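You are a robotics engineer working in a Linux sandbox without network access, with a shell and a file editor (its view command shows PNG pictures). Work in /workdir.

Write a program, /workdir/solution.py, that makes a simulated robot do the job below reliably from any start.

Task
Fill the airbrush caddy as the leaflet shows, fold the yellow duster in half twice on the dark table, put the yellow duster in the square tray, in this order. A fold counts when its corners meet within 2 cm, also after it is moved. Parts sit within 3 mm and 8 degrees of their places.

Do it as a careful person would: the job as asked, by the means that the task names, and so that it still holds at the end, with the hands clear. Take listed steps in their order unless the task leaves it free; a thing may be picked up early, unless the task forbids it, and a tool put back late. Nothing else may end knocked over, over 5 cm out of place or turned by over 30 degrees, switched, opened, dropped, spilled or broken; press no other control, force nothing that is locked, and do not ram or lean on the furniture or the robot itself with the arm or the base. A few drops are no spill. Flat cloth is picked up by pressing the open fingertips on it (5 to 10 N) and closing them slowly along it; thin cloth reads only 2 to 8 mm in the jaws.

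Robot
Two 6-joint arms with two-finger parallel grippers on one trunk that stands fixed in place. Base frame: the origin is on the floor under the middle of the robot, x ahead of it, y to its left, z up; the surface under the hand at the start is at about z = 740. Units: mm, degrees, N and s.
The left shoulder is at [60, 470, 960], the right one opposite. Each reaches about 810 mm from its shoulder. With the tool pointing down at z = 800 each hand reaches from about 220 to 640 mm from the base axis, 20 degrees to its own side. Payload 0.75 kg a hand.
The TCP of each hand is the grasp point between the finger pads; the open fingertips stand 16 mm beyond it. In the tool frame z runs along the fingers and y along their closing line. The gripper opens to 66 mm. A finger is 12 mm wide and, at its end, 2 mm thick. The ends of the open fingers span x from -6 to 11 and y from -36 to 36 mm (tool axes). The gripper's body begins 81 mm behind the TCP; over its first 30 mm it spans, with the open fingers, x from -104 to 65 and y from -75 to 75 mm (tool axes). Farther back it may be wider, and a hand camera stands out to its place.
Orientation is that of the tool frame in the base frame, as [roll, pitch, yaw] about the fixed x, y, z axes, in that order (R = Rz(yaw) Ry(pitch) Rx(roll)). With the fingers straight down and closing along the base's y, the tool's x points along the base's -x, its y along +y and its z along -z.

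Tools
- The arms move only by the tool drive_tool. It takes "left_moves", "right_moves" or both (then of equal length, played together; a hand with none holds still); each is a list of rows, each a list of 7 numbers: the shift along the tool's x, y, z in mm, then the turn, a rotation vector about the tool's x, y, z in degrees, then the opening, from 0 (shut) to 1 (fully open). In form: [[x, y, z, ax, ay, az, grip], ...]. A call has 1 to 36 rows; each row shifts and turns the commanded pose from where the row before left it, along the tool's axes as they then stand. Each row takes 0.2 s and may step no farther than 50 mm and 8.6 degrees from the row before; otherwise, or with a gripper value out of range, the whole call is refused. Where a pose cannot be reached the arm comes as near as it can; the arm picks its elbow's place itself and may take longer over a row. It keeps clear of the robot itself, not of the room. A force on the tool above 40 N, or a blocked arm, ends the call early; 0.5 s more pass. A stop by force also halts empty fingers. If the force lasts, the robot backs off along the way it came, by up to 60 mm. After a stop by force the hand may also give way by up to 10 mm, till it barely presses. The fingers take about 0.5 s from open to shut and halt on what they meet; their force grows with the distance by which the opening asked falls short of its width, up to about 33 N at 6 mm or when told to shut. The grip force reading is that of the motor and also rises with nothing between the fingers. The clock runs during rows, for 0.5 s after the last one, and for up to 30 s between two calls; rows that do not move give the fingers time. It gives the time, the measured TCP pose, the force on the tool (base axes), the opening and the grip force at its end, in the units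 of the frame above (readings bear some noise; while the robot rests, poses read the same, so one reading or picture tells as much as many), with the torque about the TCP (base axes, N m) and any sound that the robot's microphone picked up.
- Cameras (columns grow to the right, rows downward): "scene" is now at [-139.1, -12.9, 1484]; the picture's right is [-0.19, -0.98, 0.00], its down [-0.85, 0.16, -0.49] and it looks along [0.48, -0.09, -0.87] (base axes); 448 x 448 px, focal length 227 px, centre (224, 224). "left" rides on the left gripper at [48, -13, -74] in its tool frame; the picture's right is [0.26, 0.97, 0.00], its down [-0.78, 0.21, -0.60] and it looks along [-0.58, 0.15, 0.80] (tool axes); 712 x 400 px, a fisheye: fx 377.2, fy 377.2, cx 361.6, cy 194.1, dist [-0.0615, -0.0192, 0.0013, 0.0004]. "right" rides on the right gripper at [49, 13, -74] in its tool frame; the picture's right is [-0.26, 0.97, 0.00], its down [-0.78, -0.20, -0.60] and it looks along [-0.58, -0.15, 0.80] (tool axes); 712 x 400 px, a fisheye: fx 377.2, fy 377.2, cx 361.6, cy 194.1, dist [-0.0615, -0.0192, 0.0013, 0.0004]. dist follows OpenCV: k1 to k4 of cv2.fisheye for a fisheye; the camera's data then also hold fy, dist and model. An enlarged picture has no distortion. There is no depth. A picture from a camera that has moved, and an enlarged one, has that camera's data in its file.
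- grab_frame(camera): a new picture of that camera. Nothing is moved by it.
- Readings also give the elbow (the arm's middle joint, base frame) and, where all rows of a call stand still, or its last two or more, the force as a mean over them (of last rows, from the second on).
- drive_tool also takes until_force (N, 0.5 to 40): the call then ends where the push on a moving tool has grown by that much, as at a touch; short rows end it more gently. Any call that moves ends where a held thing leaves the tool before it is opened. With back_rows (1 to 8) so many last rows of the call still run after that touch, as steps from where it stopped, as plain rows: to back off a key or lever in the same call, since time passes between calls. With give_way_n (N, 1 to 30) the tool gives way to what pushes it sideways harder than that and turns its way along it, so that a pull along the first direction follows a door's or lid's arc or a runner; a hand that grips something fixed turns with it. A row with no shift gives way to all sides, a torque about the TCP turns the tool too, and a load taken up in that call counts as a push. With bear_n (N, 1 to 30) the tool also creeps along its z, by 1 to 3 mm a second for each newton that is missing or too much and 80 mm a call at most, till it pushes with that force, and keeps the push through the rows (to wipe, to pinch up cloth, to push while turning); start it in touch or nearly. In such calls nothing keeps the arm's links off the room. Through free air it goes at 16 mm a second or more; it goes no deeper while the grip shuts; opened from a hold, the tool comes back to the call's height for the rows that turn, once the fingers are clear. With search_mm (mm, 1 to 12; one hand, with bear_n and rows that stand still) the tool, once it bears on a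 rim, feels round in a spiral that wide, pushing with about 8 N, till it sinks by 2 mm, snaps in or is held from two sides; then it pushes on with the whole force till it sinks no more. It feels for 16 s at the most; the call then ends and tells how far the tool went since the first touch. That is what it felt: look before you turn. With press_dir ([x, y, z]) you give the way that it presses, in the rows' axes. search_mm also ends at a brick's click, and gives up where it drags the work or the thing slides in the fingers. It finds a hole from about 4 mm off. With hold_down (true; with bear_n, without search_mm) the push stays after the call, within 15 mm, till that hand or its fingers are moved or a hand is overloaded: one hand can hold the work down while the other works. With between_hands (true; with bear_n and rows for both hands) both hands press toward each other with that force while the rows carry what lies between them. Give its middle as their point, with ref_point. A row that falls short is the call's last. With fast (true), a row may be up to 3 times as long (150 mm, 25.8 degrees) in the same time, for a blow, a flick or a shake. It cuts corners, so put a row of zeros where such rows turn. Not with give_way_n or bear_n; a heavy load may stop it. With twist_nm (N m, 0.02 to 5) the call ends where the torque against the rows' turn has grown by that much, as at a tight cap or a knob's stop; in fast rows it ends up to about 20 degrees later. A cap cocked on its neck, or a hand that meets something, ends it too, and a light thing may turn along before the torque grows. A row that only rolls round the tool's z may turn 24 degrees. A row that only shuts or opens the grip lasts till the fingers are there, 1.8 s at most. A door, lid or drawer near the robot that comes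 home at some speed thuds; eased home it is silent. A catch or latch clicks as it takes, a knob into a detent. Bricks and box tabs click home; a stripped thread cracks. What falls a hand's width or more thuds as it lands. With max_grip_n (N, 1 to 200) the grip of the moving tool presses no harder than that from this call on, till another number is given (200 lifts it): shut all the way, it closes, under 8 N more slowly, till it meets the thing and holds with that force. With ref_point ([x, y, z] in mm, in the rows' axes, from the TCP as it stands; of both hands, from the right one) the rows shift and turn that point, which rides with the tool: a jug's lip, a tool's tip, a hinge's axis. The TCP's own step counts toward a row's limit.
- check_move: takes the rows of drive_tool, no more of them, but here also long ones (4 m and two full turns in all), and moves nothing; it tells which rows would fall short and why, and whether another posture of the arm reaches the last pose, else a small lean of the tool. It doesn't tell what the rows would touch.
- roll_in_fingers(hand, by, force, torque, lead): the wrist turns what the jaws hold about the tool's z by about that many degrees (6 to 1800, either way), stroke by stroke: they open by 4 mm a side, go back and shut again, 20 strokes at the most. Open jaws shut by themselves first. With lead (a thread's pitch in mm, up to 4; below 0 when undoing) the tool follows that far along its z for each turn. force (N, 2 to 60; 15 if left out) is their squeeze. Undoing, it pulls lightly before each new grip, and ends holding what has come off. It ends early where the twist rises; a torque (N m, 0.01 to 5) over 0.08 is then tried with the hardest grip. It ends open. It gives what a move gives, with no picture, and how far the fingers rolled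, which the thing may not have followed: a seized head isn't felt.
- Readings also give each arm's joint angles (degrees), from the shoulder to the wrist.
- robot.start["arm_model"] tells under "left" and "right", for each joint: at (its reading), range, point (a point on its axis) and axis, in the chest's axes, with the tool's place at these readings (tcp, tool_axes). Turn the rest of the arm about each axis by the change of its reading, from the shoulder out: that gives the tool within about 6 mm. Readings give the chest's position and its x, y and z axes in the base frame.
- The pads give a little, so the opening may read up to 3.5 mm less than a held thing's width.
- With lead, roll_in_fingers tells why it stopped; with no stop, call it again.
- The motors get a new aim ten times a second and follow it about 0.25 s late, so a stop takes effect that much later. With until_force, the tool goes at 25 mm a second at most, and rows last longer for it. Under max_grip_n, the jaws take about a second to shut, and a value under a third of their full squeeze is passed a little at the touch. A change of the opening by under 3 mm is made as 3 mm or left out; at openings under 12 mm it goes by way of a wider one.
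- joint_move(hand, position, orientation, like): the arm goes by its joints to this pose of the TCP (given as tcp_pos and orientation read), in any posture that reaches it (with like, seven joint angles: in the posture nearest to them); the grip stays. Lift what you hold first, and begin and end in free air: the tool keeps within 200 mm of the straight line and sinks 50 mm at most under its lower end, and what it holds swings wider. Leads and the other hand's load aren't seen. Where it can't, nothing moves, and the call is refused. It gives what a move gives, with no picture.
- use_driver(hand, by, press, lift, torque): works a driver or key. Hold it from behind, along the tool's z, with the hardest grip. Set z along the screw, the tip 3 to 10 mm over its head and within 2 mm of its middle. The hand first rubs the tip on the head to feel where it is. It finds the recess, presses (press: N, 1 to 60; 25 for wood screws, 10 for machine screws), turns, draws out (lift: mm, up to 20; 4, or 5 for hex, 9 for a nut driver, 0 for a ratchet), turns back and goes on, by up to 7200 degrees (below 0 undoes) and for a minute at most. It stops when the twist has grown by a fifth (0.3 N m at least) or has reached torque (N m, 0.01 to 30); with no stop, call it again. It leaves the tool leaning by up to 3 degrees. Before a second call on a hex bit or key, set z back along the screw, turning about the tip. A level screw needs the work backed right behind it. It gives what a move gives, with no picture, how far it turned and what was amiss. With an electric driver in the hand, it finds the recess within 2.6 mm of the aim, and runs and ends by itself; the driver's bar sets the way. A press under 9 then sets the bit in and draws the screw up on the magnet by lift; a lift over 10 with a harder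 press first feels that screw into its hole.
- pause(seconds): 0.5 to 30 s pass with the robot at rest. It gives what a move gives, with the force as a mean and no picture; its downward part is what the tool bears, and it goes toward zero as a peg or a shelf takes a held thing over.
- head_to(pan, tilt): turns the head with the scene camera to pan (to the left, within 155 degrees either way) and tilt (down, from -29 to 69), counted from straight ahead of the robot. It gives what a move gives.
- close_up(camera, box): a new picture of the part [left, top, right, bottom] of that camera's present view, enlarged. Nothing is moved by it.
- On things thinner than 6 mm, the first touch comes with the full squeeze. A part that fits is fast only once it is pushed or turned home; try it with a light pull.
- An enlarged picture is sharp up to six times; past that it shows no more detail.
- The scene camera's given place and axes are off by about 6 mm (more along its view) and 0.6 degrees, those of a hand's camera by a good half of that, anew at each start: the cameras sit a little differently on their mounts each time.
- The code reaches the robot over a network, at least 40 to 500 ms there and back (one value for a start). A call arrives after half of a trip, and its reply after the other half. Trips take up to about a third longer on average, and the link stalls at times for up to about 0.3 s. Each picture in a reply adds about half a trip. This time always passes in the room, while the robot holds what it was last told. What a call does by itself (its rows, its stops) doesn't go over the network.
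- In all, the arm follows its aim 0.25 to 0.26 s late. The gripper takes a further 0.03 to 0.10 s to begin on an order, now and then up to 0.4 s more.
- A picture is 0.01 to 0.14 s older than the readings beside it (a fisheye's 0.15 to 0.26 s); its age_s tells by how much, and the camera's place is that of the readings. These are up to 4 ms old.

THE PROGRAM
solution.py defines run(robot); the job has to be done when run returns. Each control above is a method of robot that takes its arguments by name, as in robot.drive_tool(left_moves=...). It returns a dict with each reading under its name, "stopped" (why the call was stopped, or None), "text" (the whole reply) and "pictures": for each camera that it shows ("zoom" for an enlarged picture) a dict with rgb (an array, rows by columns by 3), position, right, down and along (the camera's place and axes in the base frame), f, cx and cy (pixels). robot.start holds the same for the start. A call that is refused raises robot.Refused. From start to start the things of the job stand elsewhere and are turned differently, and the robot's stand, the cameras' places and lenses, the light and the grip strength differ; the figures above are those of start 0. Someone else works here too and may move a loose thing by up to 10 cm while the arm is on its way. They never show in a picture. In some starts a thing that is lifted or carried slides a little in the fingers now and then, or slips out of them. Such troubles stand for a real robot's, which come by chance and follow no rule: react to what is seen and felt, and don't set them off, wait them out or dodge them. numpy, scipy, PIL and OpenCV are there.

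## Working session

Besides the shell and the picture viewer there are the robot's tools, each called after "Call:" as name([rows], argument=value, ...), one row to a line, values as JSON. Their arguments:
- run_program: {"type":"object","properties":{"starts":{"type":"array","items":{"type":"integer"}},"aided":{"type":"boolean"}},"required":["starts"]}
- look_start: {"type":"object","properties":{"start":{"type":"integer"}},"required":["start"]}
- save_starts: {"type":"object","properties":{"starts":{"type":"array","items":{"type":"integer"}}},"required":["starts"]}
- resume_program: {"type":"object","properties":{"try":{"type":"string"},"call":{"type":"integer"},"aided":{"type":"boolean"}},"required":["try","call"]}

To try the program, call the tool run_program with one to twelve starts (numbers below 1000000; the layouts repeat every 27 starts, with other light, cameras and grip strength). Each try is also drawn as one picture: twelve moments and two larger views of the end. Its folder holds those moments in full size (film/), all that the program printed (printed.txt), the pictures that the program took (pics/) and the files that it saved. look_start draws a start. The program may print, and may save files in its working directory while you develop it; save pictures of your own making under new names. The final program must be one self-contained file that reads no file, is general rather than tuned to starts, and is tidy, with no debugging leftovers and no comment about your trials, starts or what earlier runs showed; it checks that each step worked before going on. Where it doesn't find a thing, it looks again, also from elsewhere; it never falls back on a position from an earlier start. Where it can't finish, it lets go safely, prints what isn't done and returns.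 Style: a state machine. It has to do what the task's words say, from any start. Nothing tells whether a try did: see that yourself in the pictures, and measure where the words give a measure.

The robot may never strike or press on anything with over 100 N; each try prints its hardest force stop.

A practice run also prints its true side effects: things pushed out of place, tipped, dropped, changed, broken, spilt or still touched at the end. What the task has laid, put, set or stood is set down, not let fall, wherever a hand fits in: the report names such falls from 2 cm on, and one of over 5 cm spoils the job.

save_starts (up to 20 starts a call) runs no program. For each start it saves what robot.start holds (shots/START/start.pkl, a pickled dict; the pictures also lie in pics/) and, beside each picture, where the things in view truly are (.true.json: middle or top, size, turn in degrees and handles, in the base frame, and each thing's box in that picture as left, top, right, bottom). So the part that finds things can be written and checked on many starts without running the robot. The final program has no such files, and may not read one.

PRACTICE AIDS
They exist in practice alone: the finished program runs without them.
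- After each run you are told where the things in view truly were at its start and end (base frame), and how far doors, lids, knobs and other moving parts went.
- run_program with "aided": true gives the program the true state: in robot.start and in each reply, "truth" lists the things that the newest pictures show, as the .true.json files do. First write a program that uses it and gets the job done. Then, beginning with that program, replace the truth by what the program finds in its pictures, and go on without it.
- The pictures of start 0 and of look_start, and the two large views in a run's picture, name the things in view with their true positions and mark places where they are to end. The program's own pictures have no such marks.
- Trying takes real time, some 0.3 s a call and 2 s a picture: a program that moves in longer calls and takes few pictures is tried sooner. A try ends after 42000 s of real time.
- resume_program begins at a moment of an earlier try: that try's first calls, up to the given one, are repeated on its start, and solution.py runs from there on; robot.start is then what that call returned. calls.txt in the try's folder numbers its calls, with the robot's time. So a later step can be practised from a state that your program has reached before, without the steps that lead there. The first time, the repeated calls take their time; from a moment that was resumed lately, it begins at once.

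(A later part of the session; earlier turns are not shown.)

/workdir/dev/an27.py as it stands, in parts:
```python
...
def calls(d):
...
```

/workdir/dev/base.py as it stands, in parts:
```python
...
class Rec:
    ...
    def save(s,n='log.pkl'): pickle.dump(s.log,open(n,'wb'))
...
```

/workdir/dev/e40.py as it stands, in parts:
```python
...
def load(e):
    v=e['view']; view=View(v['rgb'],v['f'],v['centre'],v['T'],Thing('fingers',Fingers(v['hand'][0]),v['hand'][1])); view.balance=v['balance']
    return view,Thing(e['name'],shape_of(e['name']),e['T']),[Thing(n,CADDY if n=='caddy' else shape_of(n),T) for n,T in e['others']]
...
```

```bash
cd /workdir/dev; ls ../runs/044_start20290/pics | head -120 | tr '\n' ' '; ls ../runs/044_start20290/ov | tr '\n' ' ' | cut -c1-1500; grep -h "leaflet" ../runs/0[34]*/notes.txt | head -3; python - <<EOF
import pickle,glob
c=pickle.load(open('../runs/044_start20290/calls.pkl','rb')); print(type(c),len(c)); print(type(c[0]), c[0] if not isinstance(c[0],dict) else list(c[0]))
EOF
```

```text
000_left.json 000_left.png 000_right.json 000_right.png 000_scene.json 000_scene.png 005_zoom.json 005_zoom.png 006_zoom.json 006_zoom.png 007_zoom.json 007_zoom.png 008_zoom.json 008_zoom.png 009_zoom.json 009_zoom.png 010_zoom.json 010_zoom.png 013_zoom.json 013_zoom.png 014_zoom.json 014_zoom.png 015_zoom.json 015_zoom.png 016_zoom.json 016_zoom.png 017_zoom.json 017_zoom.png 018_zoom.json 018_zoom.png 021_zoom.json 021_zoom.png 022_zoom.json 022_zoom.png 025_zoom.json 025_zoom.png 029_zoom.json 029_zoom.png 032_zoom.json 032_zoom.png 035_zoom.json 035_zoom.png 038_zoom.json 038_zoom.png 040_zoom.json 040_zoom.png 045_zoom.json 045_zoom.png 048_zoom.json 048_zoom.png 057_zoom.json 057_zoom.png 060_zoom.json 060_zoom.png 062_zoom.json 062_zoom.png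 068_zoom.json 068_zoom.png 070_zoom.json 070_zoom.png 079_zoom.json 079_zoom.png 081_zoom.json 081_zoom.png 085_zoom.json 085_zoom.png 093_zoom.json 093_zoom.png 095_zoom.json 095_zoom.png 106_zoom.json 106_zoom.png 109_zoom.json 109_zoom.png 111_zoom.json 111_zoom.png 115_zoom.json 115_zoom.png 118_zoom.json 118_zoom.png 129_zoom.json 129_zoom.png 131_zoom.json 131_zoom.png 133_zoom.json 133_zoom.png 140_zoom.json 140_zoom.png 142_zoom.json 142_zoom.png 151_zoom.json 151_zoom.png 156_zoom.json 156_zoom.png 157_zoom.json 157_zoom.png 158_zoom.json 158_zoom.png 159_zoom.json 159_zoom.png 160_zoom.json 160_zoom.png 161_zoom.json 161_zoom.png 164_zoom.json 164_zoom.png 166_zoom.json 166_zoom.png 169_zoom.json 169_zoom.png 172_zoom.json 172_zoom.png 173_zoom.json 173_zoom.png 174_zoom.json 174_zoom.png 175_zoom.json 175_zoom.png 176_zoom.json 176_zoom.png 009_001.jpg 009_001.pkl 016_002.jpg 016_002.pkl 018_003.jpg 019_004.jpg 021_005.jpg 024_006.jpg 026_007.jpg 026_007.pkl 026_008.jpg 026_009.jpg 026_010.jpg 026_011.jpg 026_012.jpg 026_013.jpg 026_014.jpg 026_015.jpg 028_016.jpg 028_016.pkl 028_017.jpg 028_018.jpg 028_019.jpg 028_020.jpg 028_021.jpg 028_022.jpg 028_023.jpg 028_024.jpg 028_025.jpg 030_026.jpg 032_027.jpg 036_028.jpg 036_029.jpg 038_030.jpg 038_031.jpg 046_032.jpg 048_033.jpg 050_034.jpg 055_035.jpg 055_036.jpg 057_037.jpg 057_038.jpg 064_039.jpg 066_040.jpg 069_041.jpg 076_042.jpg 076_043.jpg 078_044.jpg 078_045.jpg 088_046.jpg 090_047.jpg 092_048.jpg 096_049.jpg 096_050.jpg 098_051.jpg 098_052.jpg 108_053.jpg 110_054.jpg 112_055.jpg 118_056.jpg 118_057.jpg 120_058.jpg 120_059.jpg 128_060.jpg 137_061.jpg 137_062.jpg 137_062.pkl 139_063.jpg 139_064.jpg 139_065.jpg 139_066.jpg 139_067.jpg 139_068.jpg 139_069.jpg 139_070.jpg 139_071.jpg 139_072.jpg 139_073.jpg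 139_074.jpg 139_075.jpg 139_076.jpg 139_077.jpg 139_078.jpg 139_079.jpg 139_080.jpg 139_081.jpg 139_082.jpg 141_083.jpg 141_084.jpg 141_085.jpg 141_086.jpg 141_087.jpg 141_088.jpg 141_089.jpg 141_090.jpg 141_091.jpg 141_092.jpg 141_093.jpg 141_094.jpg 141_095.jpg 141_096.jpg 141_097.jpg 141_098.jpg 141_099.jpg 141_100.jpg 141_101.jpg 141_102.jpg 141_103.jpg 141_104.jpg 143_105.jpg 143_106.jpg 143_107.jpg 143_108.jpg 143_109.jpg 143_110.jpg 143_111.jpg 143_112.jpg 143_113.jpg 143_114.jpg 143_115.jpg 143_116.jpg 143_117.jpg 143_118.jpg 143_119.jpg 143_120.jpg 
<class 'tuple'> 3
<class 'str'> joint_move
```

```bash
cd /workdir/dev; python - <<EOF
from PIL import Image
import glob
d='../runs/044_start20290/pics/'
fs=sorted(glob.glob(d+'*_zoom.png'))
import os
pick=[f for f in fs if os.path.basename(f)[:3] in('006','007','008','009','010','179','181','183','185','186','187','188')]
print([os.path.basename(f) for f in fs if 170<int(os.path.basename(f)[:3])<215])
W=Image.new('RGB',(1600,1200))
for i,f in enumerate(pick[:12]):
    im=Image.open(f); im.thumbnail((400,400)); W.paste(im,(400*(i%4),400*(i//4)))
W.save('a.png')
EOF
```

```text
['172_zoom.png', '173_zoom.png', '174_zoom.png', '175_zoom.png', '176_zoom.png', '177_zoom.png', '180_zoom.png', '181_zoom.png', '182_zoom.png', '183_zoom.png', '184_zoom.png', '185_zoom.png', '187_zoom.png', '189_zoom.png', '192_zoom.png', '195_zoom.png', '196_zoom.png', '197_zoom.png', '198_zoom.png', '199_zoom.png', '200_zoom.png', '203_zoom.png', '204_zoom.png', '205_zoom.png', '206_zoom.png', '207_zoom.png', '208_zoom.png', '210_zoom.png', '212_zoom.png']
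```

View /workdir/dev/a.png

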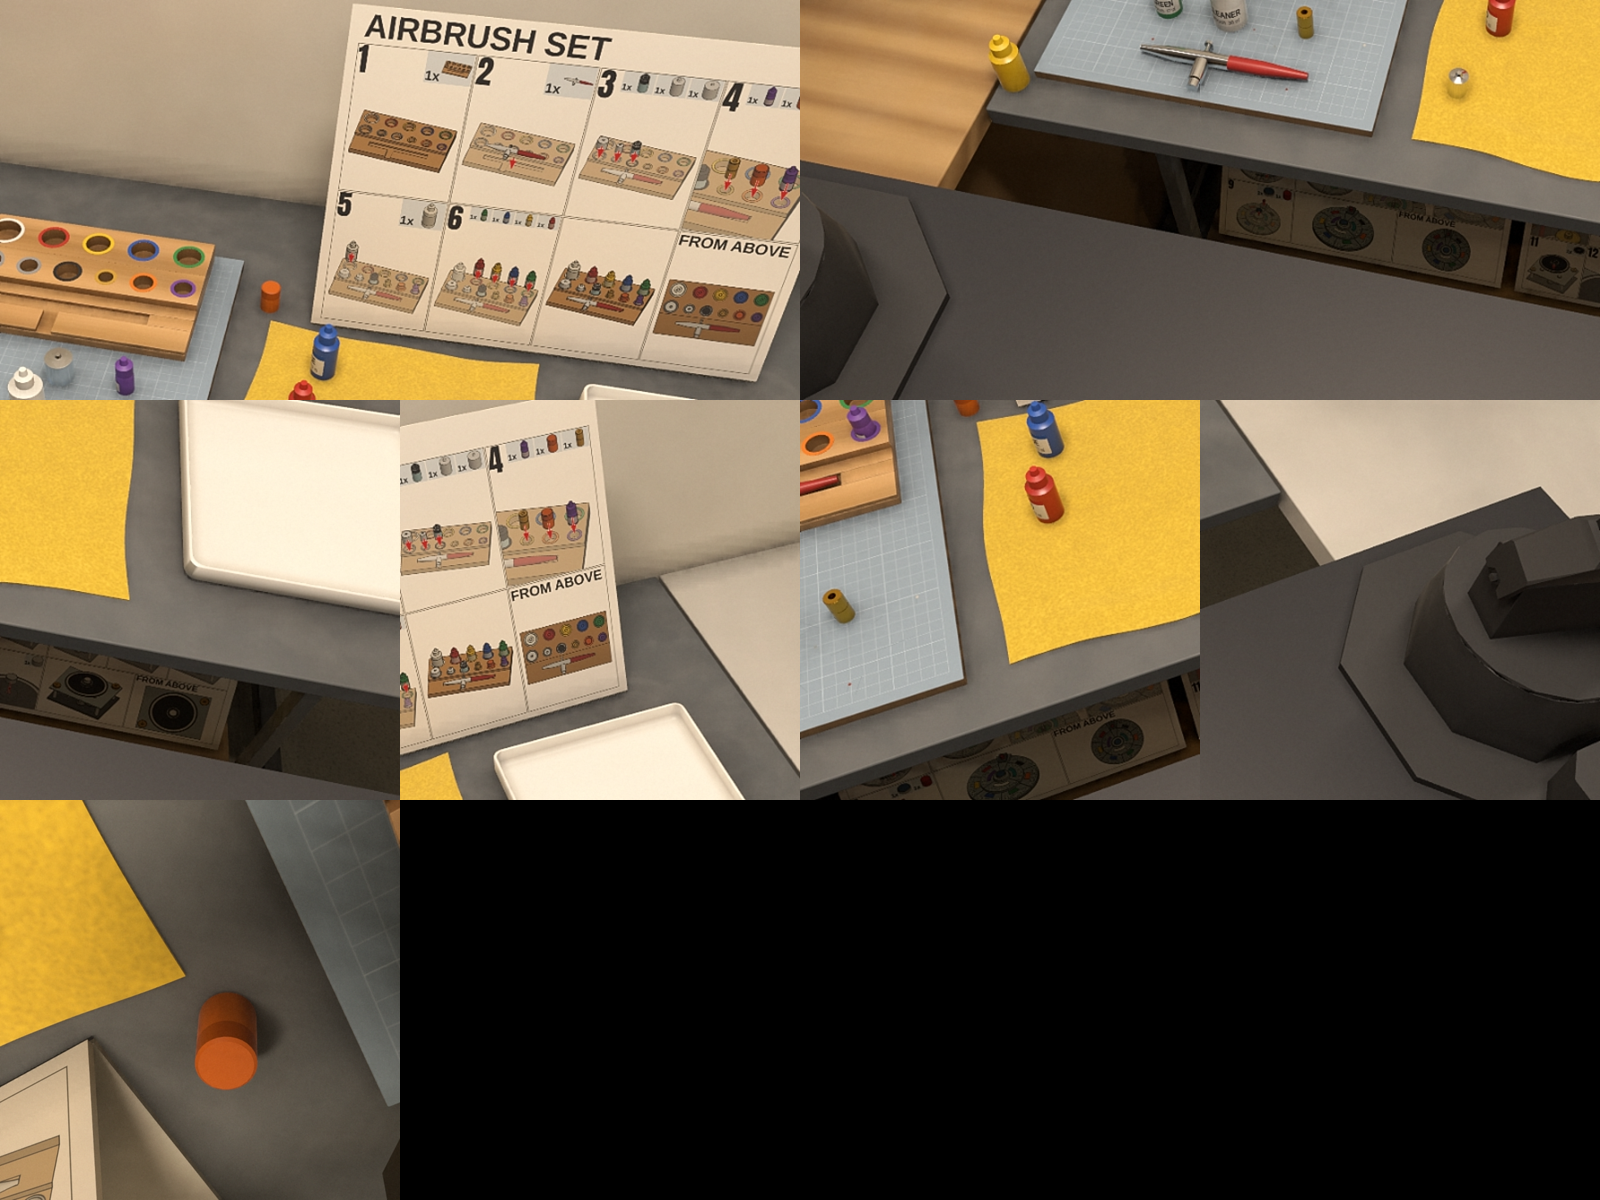

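```bash
cd /workdir/dev; cat ../src/35_scene.py
```

```text
# --------------------------------------------------------------- the scene

class Head:
    """The scene camera, with the correction that makes the table level in its pictures."""
    DOUBT = spread(7, 0.7)

    def __init__(self, link):
        self.link, self.correction, self.tones = link, np.eye(4), np.float32([5.25, -0.04, 0])
        self.f = link.robot.start['pictures']['scene']['f']
        self.eye = np.array(link.robot.start['pictures']['scene']['position'])

    def survey(self, target, columns=3, rows=2, f=1200):
        """Turn to a point and join enlarged pictures into one view."""
        way = target - self.eye
        self.link.call('head_to', pan=float(bearing(way)), tilt=float(np.clip(90 - angle(way, -Z), 0, 68)))
        tile = int(round(448 * self.f / f))
        left, top = 224 - columns * tile // 2, 224 - rows * tile // 2
        boxes = [[left + i * tile, top + j * tile, left + (i + 1) * tile, top + (j + 1) * tile]
                 for j in range(rows) for i in range(columns)]
        view = self.stitch([self.link.call('close_up', camera='scene', box=box)['pictures']['zoom'] for box in boxes], columns)
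        self.T = view.T
        return view

    def glance(self, points):
        """One enlarged picture that holds the points, without turning the head."""
        uv = View(np.zeros((1, 1, 3), np.uint8), self.f, (224, 224), self.T).project(points)
        half = max(np.ptp(uv, axis=0).max() / 2 + 2, 38)
        centre = np.clip((uv.min(0) + uv.max(0)) / 2, half, 448 - half)
        box = np.r_[centre - half, centre + half].astype(int).tolist()
        view = self.stitch([self.link.call('close_up', camera='scene', box=box)['pictures']['zoom']], 1)
        balance(view, self.tones)
        return view

    def stitch(self, tiles, columns):
        """Join tiles, each brought to the exposure of its neighbours."""
        def gain(a, b):
            return np.median((a.mean(0) + 2) / (b.mean(0) + 2))
        images = [tile['rgb'].astype(np.float32) for tile in tiles]
        for k, image in enumerate(images):
            gains = [gain(images[k - columns][-2:], image[:2])] if k >= columns else []
            if k % columns:
                gains.append(gain(images[k - 1][:, -2:].swapaxes(0, 1), image[:, :2].swapaxes(0, 1)))
            image *= np.mean(gains or 1)
        rgb = np.vstack([np.hstack(images[k:k + columns]) for k in range(0, len(images), columns)])
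        first = tiles[0]
        return View(rgb.clip(0, 255).astype(np.uint8), first['f'], (first['cx'], first['cy']),
                    camera_pose(first) @ self.correction)

    def confirms(self, view, world):
        """Whether the caddy is still where it was."""
        caddy = world.caddy
        found = search(caddy, view, spread([2, 2, 0.3], [0.05, 0.05, 1]), world.others())
        return found.found > 0.5 and norm(twist_between(caddy.T, found.T) * (1, 1, 0, 0, 0, 2)) < 2

    def level(self, view, caddy):
        """Fit the caddy and its board, and correct the camera so that they lie flat. Gives the caddy's pose."""
        both = Compound([(CADDY, np.eye(4)), (BOARD, BOARD_FROM_CADDY)], (-91, 0, 0), 230)
        for shape, reaches in ((CADDY, (7, 5, 3.5, 2.5)), (both, (5, 3.5, 2.5, 2, 1.5)), (both, (2, 1.5))):
            H = lever(caddy[:3, 3] - view.eye)
            doubt = H @ self.DOUBT @ H.T + spread([60, 60, 0.1], [0.01, 0.01, 10])
            found = fit(Thing('caddy', shape, caddy), [view], doubt, reaches=reaches)
            if found.found < 0.4:
                raise Trouble('the caddy is not seen')
            error = self.DOUBT @ H.T @ np.linalg.solve(doubt, twist_between(caddy, found.T))
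            level = twisted(view.T, -error)
            seen = level @ inverse(view.T) @ found.T
            caddy = pose(turn(Z * bearing(seen[:3, 0])), (*seen[:2, 3], BOARD_Z))
            self.correction, view.T = self.correction @ inverse(view.T) @ level, level
        return caddy


def find_caddy(view):
    """The rough pose of the caddy, by the pattern of its holes and rings seen from above."""
    low, step, half = np.array([200, -600]), 2.0, 66
    flat = tones(view.from_above(low, (900, 800), BOARD_Z + Caddy.TOP, step)[0]) * View.EDGE_WEIGHTS
    cells = np.dstack(np.meshgrid(*[np.arange(-half, half + 1) * step] * 2, [0], indexing='ij'))
    best = (-1, None)
    for heading in range(-45, 46, 3):
        local = cells @ turn(Z * heading)
        on_top = CADDY.rack.distance(local + Z) < 0
        pattern = np.zeros(local.shape, np.float32)
        for _, ring, place, radius in KIT.values():
            out = norm(local[..., :2] - place) - radius
            pattern[out < Caddy.RING_WIDTH] = np.subtract(TONES[ring][0], TONES['wood'][0]) * View.EDGE_WEIGHTS
            pattern[out < 0] = (-0.6, 0, 0)
        pattern[on_top] -= pattern[on_top].mean(0)
        mask = on_top.astype(np.float32)
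        mean, square = (cv2.filter2D(image, -1, mask / mask.sum()) for image in (flat, flat * flat))
        match = sum(cv2.filter2D(flat[..., k], -1, pattern[..., k] * mask) for k in range(3))
        match /= np.sqrt(((square - mean * mean).sum(-1) + 0.01) * mask.sum() * (pattern[on_top] ** 2).sum())
        cell = np.unravel_index(match.argmax(), match.shape)
        if match[cell] > best[0]:
            best = (match[cell], pose(turn(Z * heading), (*(low + np.array(cell) * step), BOARD_Z)))
    note('caddy match', best[0])  # dev
    if best[0] < 0.4:
        raise Trouble('the caddy is not seen')
    return best[1]


def board_tones(view, world):
    """The board's tones in a view: the reference for that camera's colours."""
    grid = np.stack(np.meshgrid(np.linspace(-160, 10, 18), np.linspace(-140, 140, 28), 0), -1).reshape(-1, 3)
    points = carry(world.board.T, grid)
    points = points[view.visible(points, world.others())]
    if len(points) < 40:
        return None
    return np.median(sample(view.sharp, view.project(points)), 0) / View.EDGE_WEIGHTS


def balance(view, reference):
    """Set a view's reference tones; its exposure is the one that best explains the backdrops."""
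    pixels = view.sharp[::12, ::12].reshape(-1, 3) / View.EDGE_WEIGHTS - reference
    exposures = np.arange(-0.6, 0.61, 0.05, dtype=np.float32)[:, None] * np.float32(X)
    fitness = [np.log(Colours(pixels - exposure).backdrop).mean() - exposure[0] ** 2 for exposure in exposures]
    view.balance = reference + exposures[np.argmax(fitness)]


def attitudes(shape):
    """Rotations in which a part may be found, each with a cost for being unusual."""
    if shape is AIRBRUSH:
        return [(turn(Z * heading) @ turn(X * roll), 0.02) for heading in range(0, 360, 6) for roll in (0, 180)]
    return [(np.eye(3), 0)] + [(turn(Z * heading) @ turn(Y * tilt), cost)
                               for tilt, step, cost in ((24, 45, 0.08), (90, 15, 0.08)) for heading in range(0, 360, step)]


def lowered(world, thing, eye):
    """A thing moved along the line of sight to where it rests on something."""
    way = (thing.middle - eye) / (eye[2] - thing.middle[2])
    points = carry(thing.T, thing.shape.surface(4)[0])
    drops = points[:, 2].min() - TABLE_Z - np.arange(0, 40, 0.5)
    gaps = np.min([floor.distance(points + drops[:, None, None] * way).min(1) for floor in world.floors], 0)
    first = np.argmax(gaps > -1.5)
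    return thing.at(shifted(thing.T, way * drops[first + np.argmax(np.minimum(gaps[first:first + 4], -0.1))]))


def wobble(world, thing):
    """How many mm a thing is from standing steadily on what lies under it."""
    points = carry(thing.T, thing.shape.surface(3)[0])
    gaps = np.min([floor.distance(points) for floor in world.floors], 0)
    weight = carry(thing.T, thing.shape.middle + Y * 16 * (thing.shape is AIRBRUSH))
    for gap in range(1, 12):
        feet = points[gaps < gap, :2].astype(np.float32)
        if len(feet) > 2 and cv2.pointPolygonTest(cv2.convexHull(feet), tuple(weight[:2]), False) >= 0:
            break
    return gap


def merit_of(view, thing, others=()):
    """How well a thing at a pose explains a view: about 1 where it is right."""
    inside, around = view.colour_match(thing, others)
    thing.why = (view.edge_match(thing, others), inside, around)  # dev
    return view.edge_match(thing, others) + 0.7 * (min(inside, 0.75) - around)


def oddness(world, thing):
    """What it takes from a match's merit that the thing is not at rest, is on the caddy or is out of the work area."""
    return (0.025 * max(wobble(world, thing) - 2, 0) + 0.15 * (world.caddy.distance(thing.middle - 25 * Z) < 0)
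            + (not world.reachable(thing.middle)))


def leans_on_nothing(world, thing):
    """Whether a round part is neither upright nor lying although the ground under it is level and has no holes."""
    if thing.shape is AIRBRUSH or not 0.3 < abs(thing.T[2, 2]) < 0.975 or world.caddy.distance(thing.middle - 25 * Z) < 0:
        return False
    points = carry(thing.T, thing.shape.surface(4)[0])
    return np.ptp(points[:, 2] - np.min([floor.distance(points) for floor in world.floors], 0)) < 1


def end_for_end(thing):
    """A round part turned over, with its wide body where it was."""
    body = thing.shape.z[thing.shape.r > thing.shape.radius - 0.1]
    return thing.at(thing.T @ pose(turn(X * 180), Z * (body.min() + body.max())))


def apart(a, b):
    """By what angle two poses of a part differ, other than about its own axis if it is round."""
    return norm(twist_between(a.T, b.T)[3:]) if a.shape is AIRBRUSH else angle(a.T[:3, 2], b.T[:3, 2])


def right_way_up(view, thing, others=()):
    """How much better than end for end a round part fits a view, by the edges in which the two differ."""
    traces = [view.trace(each.T, *view.outline(each, others, 0.5)) for each in (thing, end_for_end(thing))]
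    scale, strengths = view.scale(thing.middle), []
    if min(len(uv) for uv, _ in traces) < 10:
        return 0.0
    for (uv, normals), (rival, _) in zip(traces, traces[::-1]):
        own = cKDTree(rival).query(uv)[0] > 1.7 * scale
        if own.sum() < 4:
            strengths.append(0.35)
            continue
        across = sample(view.sharp, uv[own] + np.arange(-5, 6)[:, None, None] * normals[own] * scale / 4)
        steps = uniform_filter1d(across[4:] - across[:-4], 1 + own.sum() // 4, axis=1)
        slope = norm(steps).max(0)
        strengths.append(np.mean(slope ** 2 / (slope ** 2 + 0.05 ** 2)))
    return strengths[0] - strengths[1]


FAINT_COLOURS = ('black', 'brass', 'steel')


class Finder:
    """Finds loose parts anywhere in a view by their colours and outlines."""

    def __init__(self, view, world):
        self.view, self.world = view, world
        self.shrink = max(1.6 * view.scale(view.on_plane(view.size / 2, BOARD_Z)), 1)
        small = cv2.resize(view.rgb, None, fx=1 / self.shrink, fy=1 / self.shrink, interpolation=cv2.INTER_AREA)
        self.colours = Colours(tones(small) - view.balance)
        uv = (np.dstack(np.indices(small.shape[:2])[::-1]) + 0.5) * self.shrink
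        ground = view.on_plane(uv, BOARD_Z + 20)
        self.open = ((world.reachable(ground) | world.reachable(view.on_plane(uv, TABLE_Z)))
                     * np.where(world.caddy.distance(ground - 10 * Z) < 0, 0.4, 1))
        self.sure, self.found = [], []

    def spots(self, material, count):
        """Places in the picture with a patch of a colour."""
        likeness = self.colours[material]
        score = (cv2.GaussianBlur(likeness, (0, 0), 3) - cv2.GaussianBlur(likeness, (0, 0), 12)) * self.open
        spots = (np.array([cell[::-1] for cell in peaks(score, 8, 40) if score[cell] > 0.04]).reshape(-1, 2) + 0.5) * self.shrink
        return spots[self.view.visible(self.view.on_plane(spots, TABLE_Z - 5), self.sure)][:count] if len(spots) else []

    def matches(self, name, uv, key):
        """The best fits of a part whose key colour is near a pixel, each with its merit."""
        view, shape, reach = self.view, shape_of(name), 17
        centre = view.on_plane(uv, BOARD_Z + 10)
        scale = view.scale(centre)
        patch = Patch(view, uv, (1.6 * shape.reach + reach + 5) * scale, scale)
        points, materials = shape.surface(3)
        anchor, rough = points[materials == key].mean(0), []
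        for rotation, cost in attitudes(shape):
            lying_cup = key == 'steel' and rotation[2, 2] < 0.5
            thing = Thing(name, shape, pose(rotation, centre - rotation @ (shape.middle if lying_cup else anchor)))
            score = (cv2.GaussianBlur(patch.edge_score(*view.trace(thing.T, *view.outline(thing)), reach * scale), (0, 0), 1)
                     + 0.4 * patch.colour_score(*view.coloured(thing), reach * scale))
            cell = peaks(score, 1, 1)[0]
            shift = view.on_plane(uv + patch.shifts(score)[cell], centre[2]) - centre
            rough.append((score[cell] - cost, thing.at(shifted(thing.T, shift)), cost))
        rough.sort(key=lambda match: -match[0])
        fits = [self.refined(thing, cost) for merit, thing, cost in rough[:4] if merit > max(0.3, rough[0][0] - 0.15)]
        if shape is not AIRBRUSH:
            fits += [self.refined(end_for_end(thing), 0.08) for _, thing in fits[:2] if thing.T[2, 2] < 0.5]
        if shape is AIRBRUSH and fits:
            best = max(fits, key=lambda match: match[0])[1]
            rolled = [best.at(best.T @ pose(turn(X * roll))) for roll in range(0, 360, 15)]
            rolled = [thing for thing in rolled if -0.5 < thing.T[2, 1] < 0.75]
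            rolled.sort(key=lambda thing: 0.02 * wobble(self.world, lowered(self.world, thing, view.eye)) - merit_of(view, thing))
            fits += [self.refined(thing, 0.02) for thing in rolled[:6]]
        return fits

    def refined(self, thing, cost):
        view = self.view
        doubt = spread([4, 4, 1], 7 if cost else 1.5)
        found = fit(lowered(self.world, thing, view.eye), [view], doubt, reaches=(7, 5, 3.5, 2.5, 2, 1.5))
        thing = lowered(self.world, thing.at(found.T), view.eye)
        sight = np.r_[unit(thing.middle - view.eye), 0, 0, 0] * (4 if cost else 1)
        thing.plain = not cost
        thing.doubt = (np.linalg.inv(np.linalg.inv(doubt) + found.information / 20) + spread([2, 2, 1], 0.7)
                       + np.outer(sight, sight))
        return merit_of(view, thing, self.sure) - cost - oddness(self.world, thing), thing

    def find(self, names):
        """Give each part the best match that no other part has taken."""
        taken, matches = [part for part in self.world.parts.values() if part.name not in names], []
        self.sure = list(taken)
        for name in sorted(names, key=lambda name: (key_colour(name) in FAINT_COLOURS, -shape_of(name).reach)):
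            key = key_colour(name)
            own = [match for uv in self.spots(key, 10 if key in FAINT_COLOURS else 4) for match in self.matches(name, uv, key)]
            self.sure += [thing for merit, thing in sorted(own, key=lambda match: -match[0])[:1] if merit > 1.05 and key != 'steel']
            matches += own
        found, self.found = {}, matches
        self.all = matches  # dev
        for merit, thing in sorted(matches, key=lambda match: -match[0]):
            core = carry(thing.T, thing.shape.surface(5)[0] * 0.7 + thing.shape.middle * 0.3)
            disproved = any(name == thing.name and norm(spot - thing.middle) < 25 for name, spot in self.world.disproved)
            if merit > (0.85 if disproved else 0.6) and thing.name not in found and all(other.distance(core).min() > 0 for other in taken):
                found[thing.name], thing.merit, thing.plain = thing, merit, thing.plain and merit > 0.85
                taken.append(thing)
        return found


class Flat:
    """A thin thing with a closed outline in its xy plane."""

    def __init__(self, outline):
        self.outline, self.middle, self.reach = outline, outline.mean(0), 0

    def edges(self, eye, step):
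        return self.outline, unit(np.roll(self.outline, -2, 0) - np.roll(self.outline, 2, 0))


def yellow_outline(view, low, high, height):
    """The outline of the largest yellow patch in a rectangle at one height, and its area."""
    flat, covered = view.from_above(low, high, height, 1)
    image = tones(cv2.GaussianBlur(flat, (0, 0), 0.8)) - view.balance
    mask = cv2.morphologyEx(np.uint8(Colours(image).yellowness * covered > 0.5), cv2.MORPH_OPEN, np.ones((3, 3), np.uint8))
    # The sheen on a fold and the line of a hem are less yellow than the rest.
    pale = (image[..., 2] > 0.22) & (image[..., 0] > -0.1)
    mask |= cv2.morphologyEx(mask, cv2.MORPH_CLOSE, np.ones((15, 15), np.uint8)) & pale
    mask |= cv2.morphologyEx(mask, cv2.MORPH_CLOSE, np.ones((7, 7), np.uint8)) & (image[..., 2] > 0.22)
    contours = cv2.findContours(mask, cv2.RETR_EXTERNAL, cv2.CHAIN_APPROX_NONE)[0]
    if not contours or max(map(cv2.contourArea, contours)) < 150:
        raise Trouble('the duster is not seen')
    contour = max(contours, key=cv2.contourArea)
    return np.c_[contour[:, 0, ::-1] + low, np.full(len(contour), height)], cv2.contourArea(contour)


def cloth_rim(view, near, reach=50):
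    """The duster's outline round a place."""
    return yellow_outline(view, near[:2] - reach, near[:2] + reach, near[2])[0]


def cloth_corner(view, near, outward, reach=50):
    """The duster's corner that points outward, sought round a place."""
    rim, outward = cloth_rim(view, near, reach), unit(outward)
    along = rim @ outward
    corner = rim[along > along.max() - 1].mean(0) + outward
    if abs(corner - near).max() > reach - 3 or not view.visible(corner + np.outer((2, 4), outward), []).all():
        raise Trouble("the duster's corner is not seen")
    return corner


class Cloth:
    """The duster's outline and corners as a view shows them, taken to lie at one height."""

    def __init__(self, view, height=TABLE_Z + 1):
        rim, self.area = yellow_outline(view, (150, -800), (850, 700), height)
        if self.area < 6000:
            raise Trouble('the duster is not seen')
        self.whole = view.covers(view.project(rim), 6).all()
        self.middle = rim.mean(0)
        self.outline = rim + unit(rim - self.middle) * 0.5
        self.heading = (cv2.minAreaRect(np.float32(rim[:, :2]))[2] + 45) % 90 - 45
        self.size = np.ptp(rim @ turn(Z * self.heading), axis=0)[:2]
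        # Near right, far right, far left, near left.
        self.corners = np.array([self.outline[np.argmax(self.outline @ towards(self.heading + diagonal))]
                                 for diagonal in (-135, -45, 45, 135)])
        self.span = (1, -1, -1, 1) @ self.corners / 2       # from the far edge to the near one
        self.width = norm(self.corners[3] - self.corners[0])

    @property
    def folds(self):
        """How many folds the outline's size tells of; None where it fits no number."""
        for folds, size in enumerate(((262, 262), (262, 132), (135, 135))):
            if abs(self.size - size).max() < 30 and self.area > 0.8 * self.size.prod():
                return folds
        return None

    def notch(self, corner):
        """The width of the step that the outline has at a corner where the layers' own corners do not meet."""
        hull = np.sort(cv2.convexHull(np.float32(self.outline[:, :2]), returnPoints=False).ravel())
        widths = [0]
        for stretch, end in zip(np.split(self.outline, hull)[1:], self.outline[np.roll(hull, -1)]):
            chord = end - stretch[0]
            depth = norm(np.cross(stretch - end, unit(chord))).max()
            if depth > max(6.5, 0.18 * norm(chord)) and norm(end - chord / 2 - self.corners[corner]) < 50:
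                widths.append(norm(chord))
        return max(widths)

    def edge_near(self, point, outward):
        """Where a line through a point leaves the duster."""
        offsets = self.outline - point
        along = offsets @ outward
        return point + outward * along[norm(offsets - np.outer(along, outward)) < 5].max(initial=-99)

    def landmark(self):
        smooth = sum(np.roll(self.outline, k, 0) for k in range(-2, 3))[::4] / 5
        return Thing('duster', Flat(smooth - self.middle), pose(position=self.middle), spread([1.5, 1.5, 1], 0.3))


def find_tray(view):
    """The tray, as a light square on dark ground."""
    low, step, half = np.array([150, -800]), 4.0, 42
    flat, covered = view.from_above(low, (850, 700), TABLE_Z + 12, step)
    image = tones(flat) - view.balance
    light = np.clip(image[..., 0] - 2 * abs(image[..., 2] - 0.12) + 0.25, 0, 0.4) / 0.4
    cells = np.dstack(np.meshgrid(*[np.arange(-half, half + 1) * step] * 2, [0], indexing='ij'))
    best = (-1, None)
    for heading in range(-45, 45, 5):
        out = abs(cells @ turn(Z * heading)).max(-1)
        inside, border = np.float32(out < 92), np.float32((out > 108) & (out < 120))
        score = (cv2.filter2D(np.float32(light * covered), -1, inside / inside.sum())
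                 - cv2.filter2D(np.float32(np.where(covered, light, 0.7)), -1, border / border.sum()))
        cell = np.unravel_index(score.argmax(), score.shape)
        if score[cell] > best[0]:
            best = (score[cell], pose(turn(Z * heading), (*(low + np.array(cell) * step), TABLE_Z)))
    note('tray match', best[0], best[1][:3, 3])  # dev
    if best[0] < 0.5:
        raise Trouble('the tray is not seen')
    tray = Thing('tray', TRAY, best[1])
    found = search(tray, view, spread([4, 4, 0.3], [0.1, 0.1, 2]))
    return tray.at(found.T) if found.found > 0.5 else tray
```

```bash
cd /workdir/dev; cat replay.py e43.py; cat hooks.py; ls ../runs/044_start20290/jobs | head -5
```

```text
"""Replay recorded runs through their own program, state by state."""
import pickle, os, glob, sys, types
import numpy as np
class End(Exception): pass
class Robot:
    class Refused(Exception): pass
    def __init__(s, calls, n):
        s.calls, s.n = calls, n
        s.start = next((c[2] for c in calls[:n][::-1] if 'left_tcp_pos' in c[2]), {})
    def __getattr__(s, name):
        def f(**k):
            if s.n >= len(s.calls) or s.calls[s.n][0] != name: raise End(f'{s.n} {name}')
            s.n += 1; s.last = s.calls[s.n - 1][2]; return s.last
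        return f
def load_calls(run):
    L = []
    with open(f'/workdir/runs/{run}/calls.pkl', 'rb') as f:
        try:
            while 1: L.append(pickle.load(f))
        except EOFError: pass
    return L
def module(run):
    src = open(f'/workdir/runs/{run}/solution.py').read()
    m = types.ModuleType('m'); exec(compile(src, run, 'exec'), m.__dict__)
    m.note = lambda *a: None; m.search = m._search; m.Link.call = m._call; m.Finder.find = m._find; m.save_job = lambda *a: None
    return m
def states(run):
    import re
    out = {}
    for l in open(f'/workdir/runs/{run}/notes.txt'):
        g = re.match(r'\[(\d+) \d+s\] STATE (\w+)', l)
        if g: out[int(g[1])] = g[2]
    return out
def truth(reply):
    t = reply.get('truth') or []
    return {x['name']: x for x in (t['things'] if isinstance(t, dict) else t)}
"""Replay examine() of old runs with the present code."""
import sys,re,types,numpy as np
from replay import *
def newmod():
    m=types.ModuleType('m'); exec(compile(open('/workdir/solution.py').read(),'new','exec'),m.__dict__)
    m.search=m._search; m.Link.call=m._call; m.Finder.find=m._find; m.save_job=lambda *a:None; return m
for run in sys.argv[2:]:
    calls=load_calls(run); m=newmod(); st=states(run); txt=open(f'/workdir/runs/{run}/notes.txt').read().splitlines(); keys=sorted(st)
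    for n,nx in zip(keys,keys[1:]+[9999]):
        ex=[l for l in txt if (g:=re.match(r'\[(\d+) ',l)) and n<int(g[1])<=nx and 'examined' in l and sys.argv[1] in l]
        if st[n]!='fill' or not ex: continue
        name=re.search(r'examined (\D+) ',ex[0])[1]; print(run,'OLD',ex[-1][:150],len(ex))
        m.note=lambda *a:print('   NEW',*[np.round(x,2) if not isinstance(x,str) else x for x in a]) if 'examined' in a[0] else None
        job=m.load_job(Robot(calls,n),f'/workdir/runs/{run}/jobs/{n}.pkl')
        try: m.examine(job.world,job.alone(job.arms[int(job.world.parts[name].middle[1]<-120)]),name)
        except (End,m.Trouble) as e: print('   ',repr(e))
        break


# ======================================================== dev hooks
import pickle, time, os
np.set_printoptions(linewidth=200, suppress=True, precision=2)
_LOG = []
_state = {'n': 0, 'calls': 0, 'pics': 0, 't': 0}
def note(*a):
    with open('notes.txt', 'a') as f:
        print(f"[{_state['calls']} {_state['t']:.0f}s]", *[np.round(x, 2) if isinstance(x, (np.ndarray, float, list)) else x for x in a], file=f)
def _overlay(view, thing, T, others, tag):
    im = (255 * (view.rgb[:, :, ::-1] / 255) ** .75).astype('u1').copy()
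    for TT, col in ((thing.T, (255, 255, 0)), (T, (255, 0, 255))):
        p, _ = view.outline(thing.at(TT), others)
        for u, v in view.project(carry(TT, p))[::1 if TT is T else 3] - .5: cv2.circle(im, (int(u * 16), int(v * 16)), 18, col, -1, cv2.LINE_AA, 4)
    _state['n'] += 1; os.makedirs('ov', exist_ok=True); name = f"{_state['calls']:03d}_{_state['n']:03d}"
    cv2.putText(im, name + ' ' + tag, (5, 22), 0, .7, (0, 255, 0), 2); cv2.imwrite(f'ov/{name}.jpg', im)
_search = search
def search(thing, view, doubt, others=(), enough=0):
    f = _search(thing, view, doubt, others, enough)
    note('  search', thing.name, twist_between(thing.T, f.T), round(f.found, 2), f.count)
    _overlay(view, thing, f.T, others, f'{thing.name} {f.found:.2f}')
    return f
_call = Link.call
def _logged(self, control, **k):
    r = _call(self, control, **k); _state['calls'] += 1; _state['t'] = r.get('time_s', _state['t'])
    if r.get('stopped'): note('STOPPED', r['stopped'])
    if control == 'drive_tool': [note('TEXT', l[:200]) for l in r['text'].split('\n') if any(w in l for w in ('reach', 'heard', 'sound'))]
    with open('calls.pkl', 'ab') as f: pickle.dump((control, k, dict(r)), f)
    return r
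Link.call = _logged
def truth_things(reply):
    t = reply.get('truth') or []
    return {x['name']: x for x in (t['things'] if isinstance(t, dict) else t)}

_find = Finder.find
def _find_logged(self, names):
    t0 = time.process_time(); found = _find(self, names); v = self.view
    _state['n'] += 1; name = f"{_state['calls']:03d}_{_state['n']:03d}"; os.makedirs('ov', exist_ok=True)
    pickle.dump(dict(rgb=v.rgb, f=v.f, centre=v.centre, T=v.T, balance=v.balance, hand=v.hand and (v.hand.shape.half * 2 - 1, v.hand.T), caddy=self.world.caddy.T,
                     parts={n: p.T for n, p in self.world.parts.items()}, names=names), open(f'ov/{name}.pkl', 'wb'))
    im = (255 * (v.rgb[:, :, ::-1] / 255) ** .75).astype('u1').copy()
    for t in found.values():
        for u, w in v.project(carry(t.T, v.outline(t)[0])) - .5: cv2.circle(im, (int(u * 16), int(w * 16)), 14, (255, 0, 255), -1, cv2.LINE_AA, 4)
        rival = max([m for m, o in self.all if o.name == t.name and (norm(o.middle - t.middle) > 8 or angle(o.T[:3, 2], t.T[:3, 2]) > 30)] + [0])
        if len(names) < 3 or not t.plain or t.merit < .9 or rival > t.merit - .1:
            note('  found', t.name, t.middle, t.T[:3, 2], round(t.merit, 2), np.array(t.why), 'rival', round(rival, 2))
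    cv2.putText(im, name + ' find', (5, 22), 0, .7, (0, 255, 0), 2); cv2.imwrite(f'ov/{name}.jpg', im)
    note('FIND', len(found), 'of', len(names), str([n for n in names if n not in found]), round(time.process_time() - t0), 's')
    return found
Finder.find = _find_logged
def _freeze(o):
    for k in ('AIRBRUSH', 'CADDY', 'BOARD', 'TRAY'):
        if o is globals()[k]: return ('@', k)
    for k in KIT:
        if o is KIT[k][0]: return ('@kit', k)
    if isinstance(o, (Link, Planner)): return ('@' + type(o).__name__,)
    if globals().get(type(o).__name__) is type(o) and hasattr(o, '__dict__') and not isinstance(o, dict): return ('@obj', type(o).__name__, _freeze(o.__dict__))
    if type(o) is dict: return {k: _freeze(v) for k, v in o.items()}
    if type(o) is list: return [_freeze(v) for v in o]
    return o
def _thaw(o, link):
    if type(o) is tuple and o and isinstance(o[0], str) and o[0][0] == '@':
        if o[0] == '@': return globals()[o[1]]
        if o[0] == '@kit': return KIT[o[1]][0]
        if o[0] == '@Link': return link
        if o[0] == '@Planner': return None
        x = object.__new__(globals()[o[1]]); x.__dict__.update(_thaw(o[2], link)); return x
    if type(o) is dict: return {k: _thaw(v, link) for k, v in o.items()}
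    if type(o) is list: return [_thaw(v, link) for v in o]
    return o
def save_job(job, tag):
    os.makedirs('jobs', exist_ok=True); pickle.dump((_freeze(job), dict(_state)), open(f"jobs/{_state['calls']}.pkl", 'wb')); note('STATE', tag)
def load_job(robot, path):
    frozen, state = pickle.load(open(path, 'rb')); link = Link(robot); job = _thaw(frozen, link); _state.update(state)
    job.world.__dict__.pop('floors', 0); job.world.set_caddy(job.world.caddy.T); job.planner = Planner(job.world, job.arms); return job
0.pkl
108.pkl
128.pkl
129.pkl
137.pkl
```

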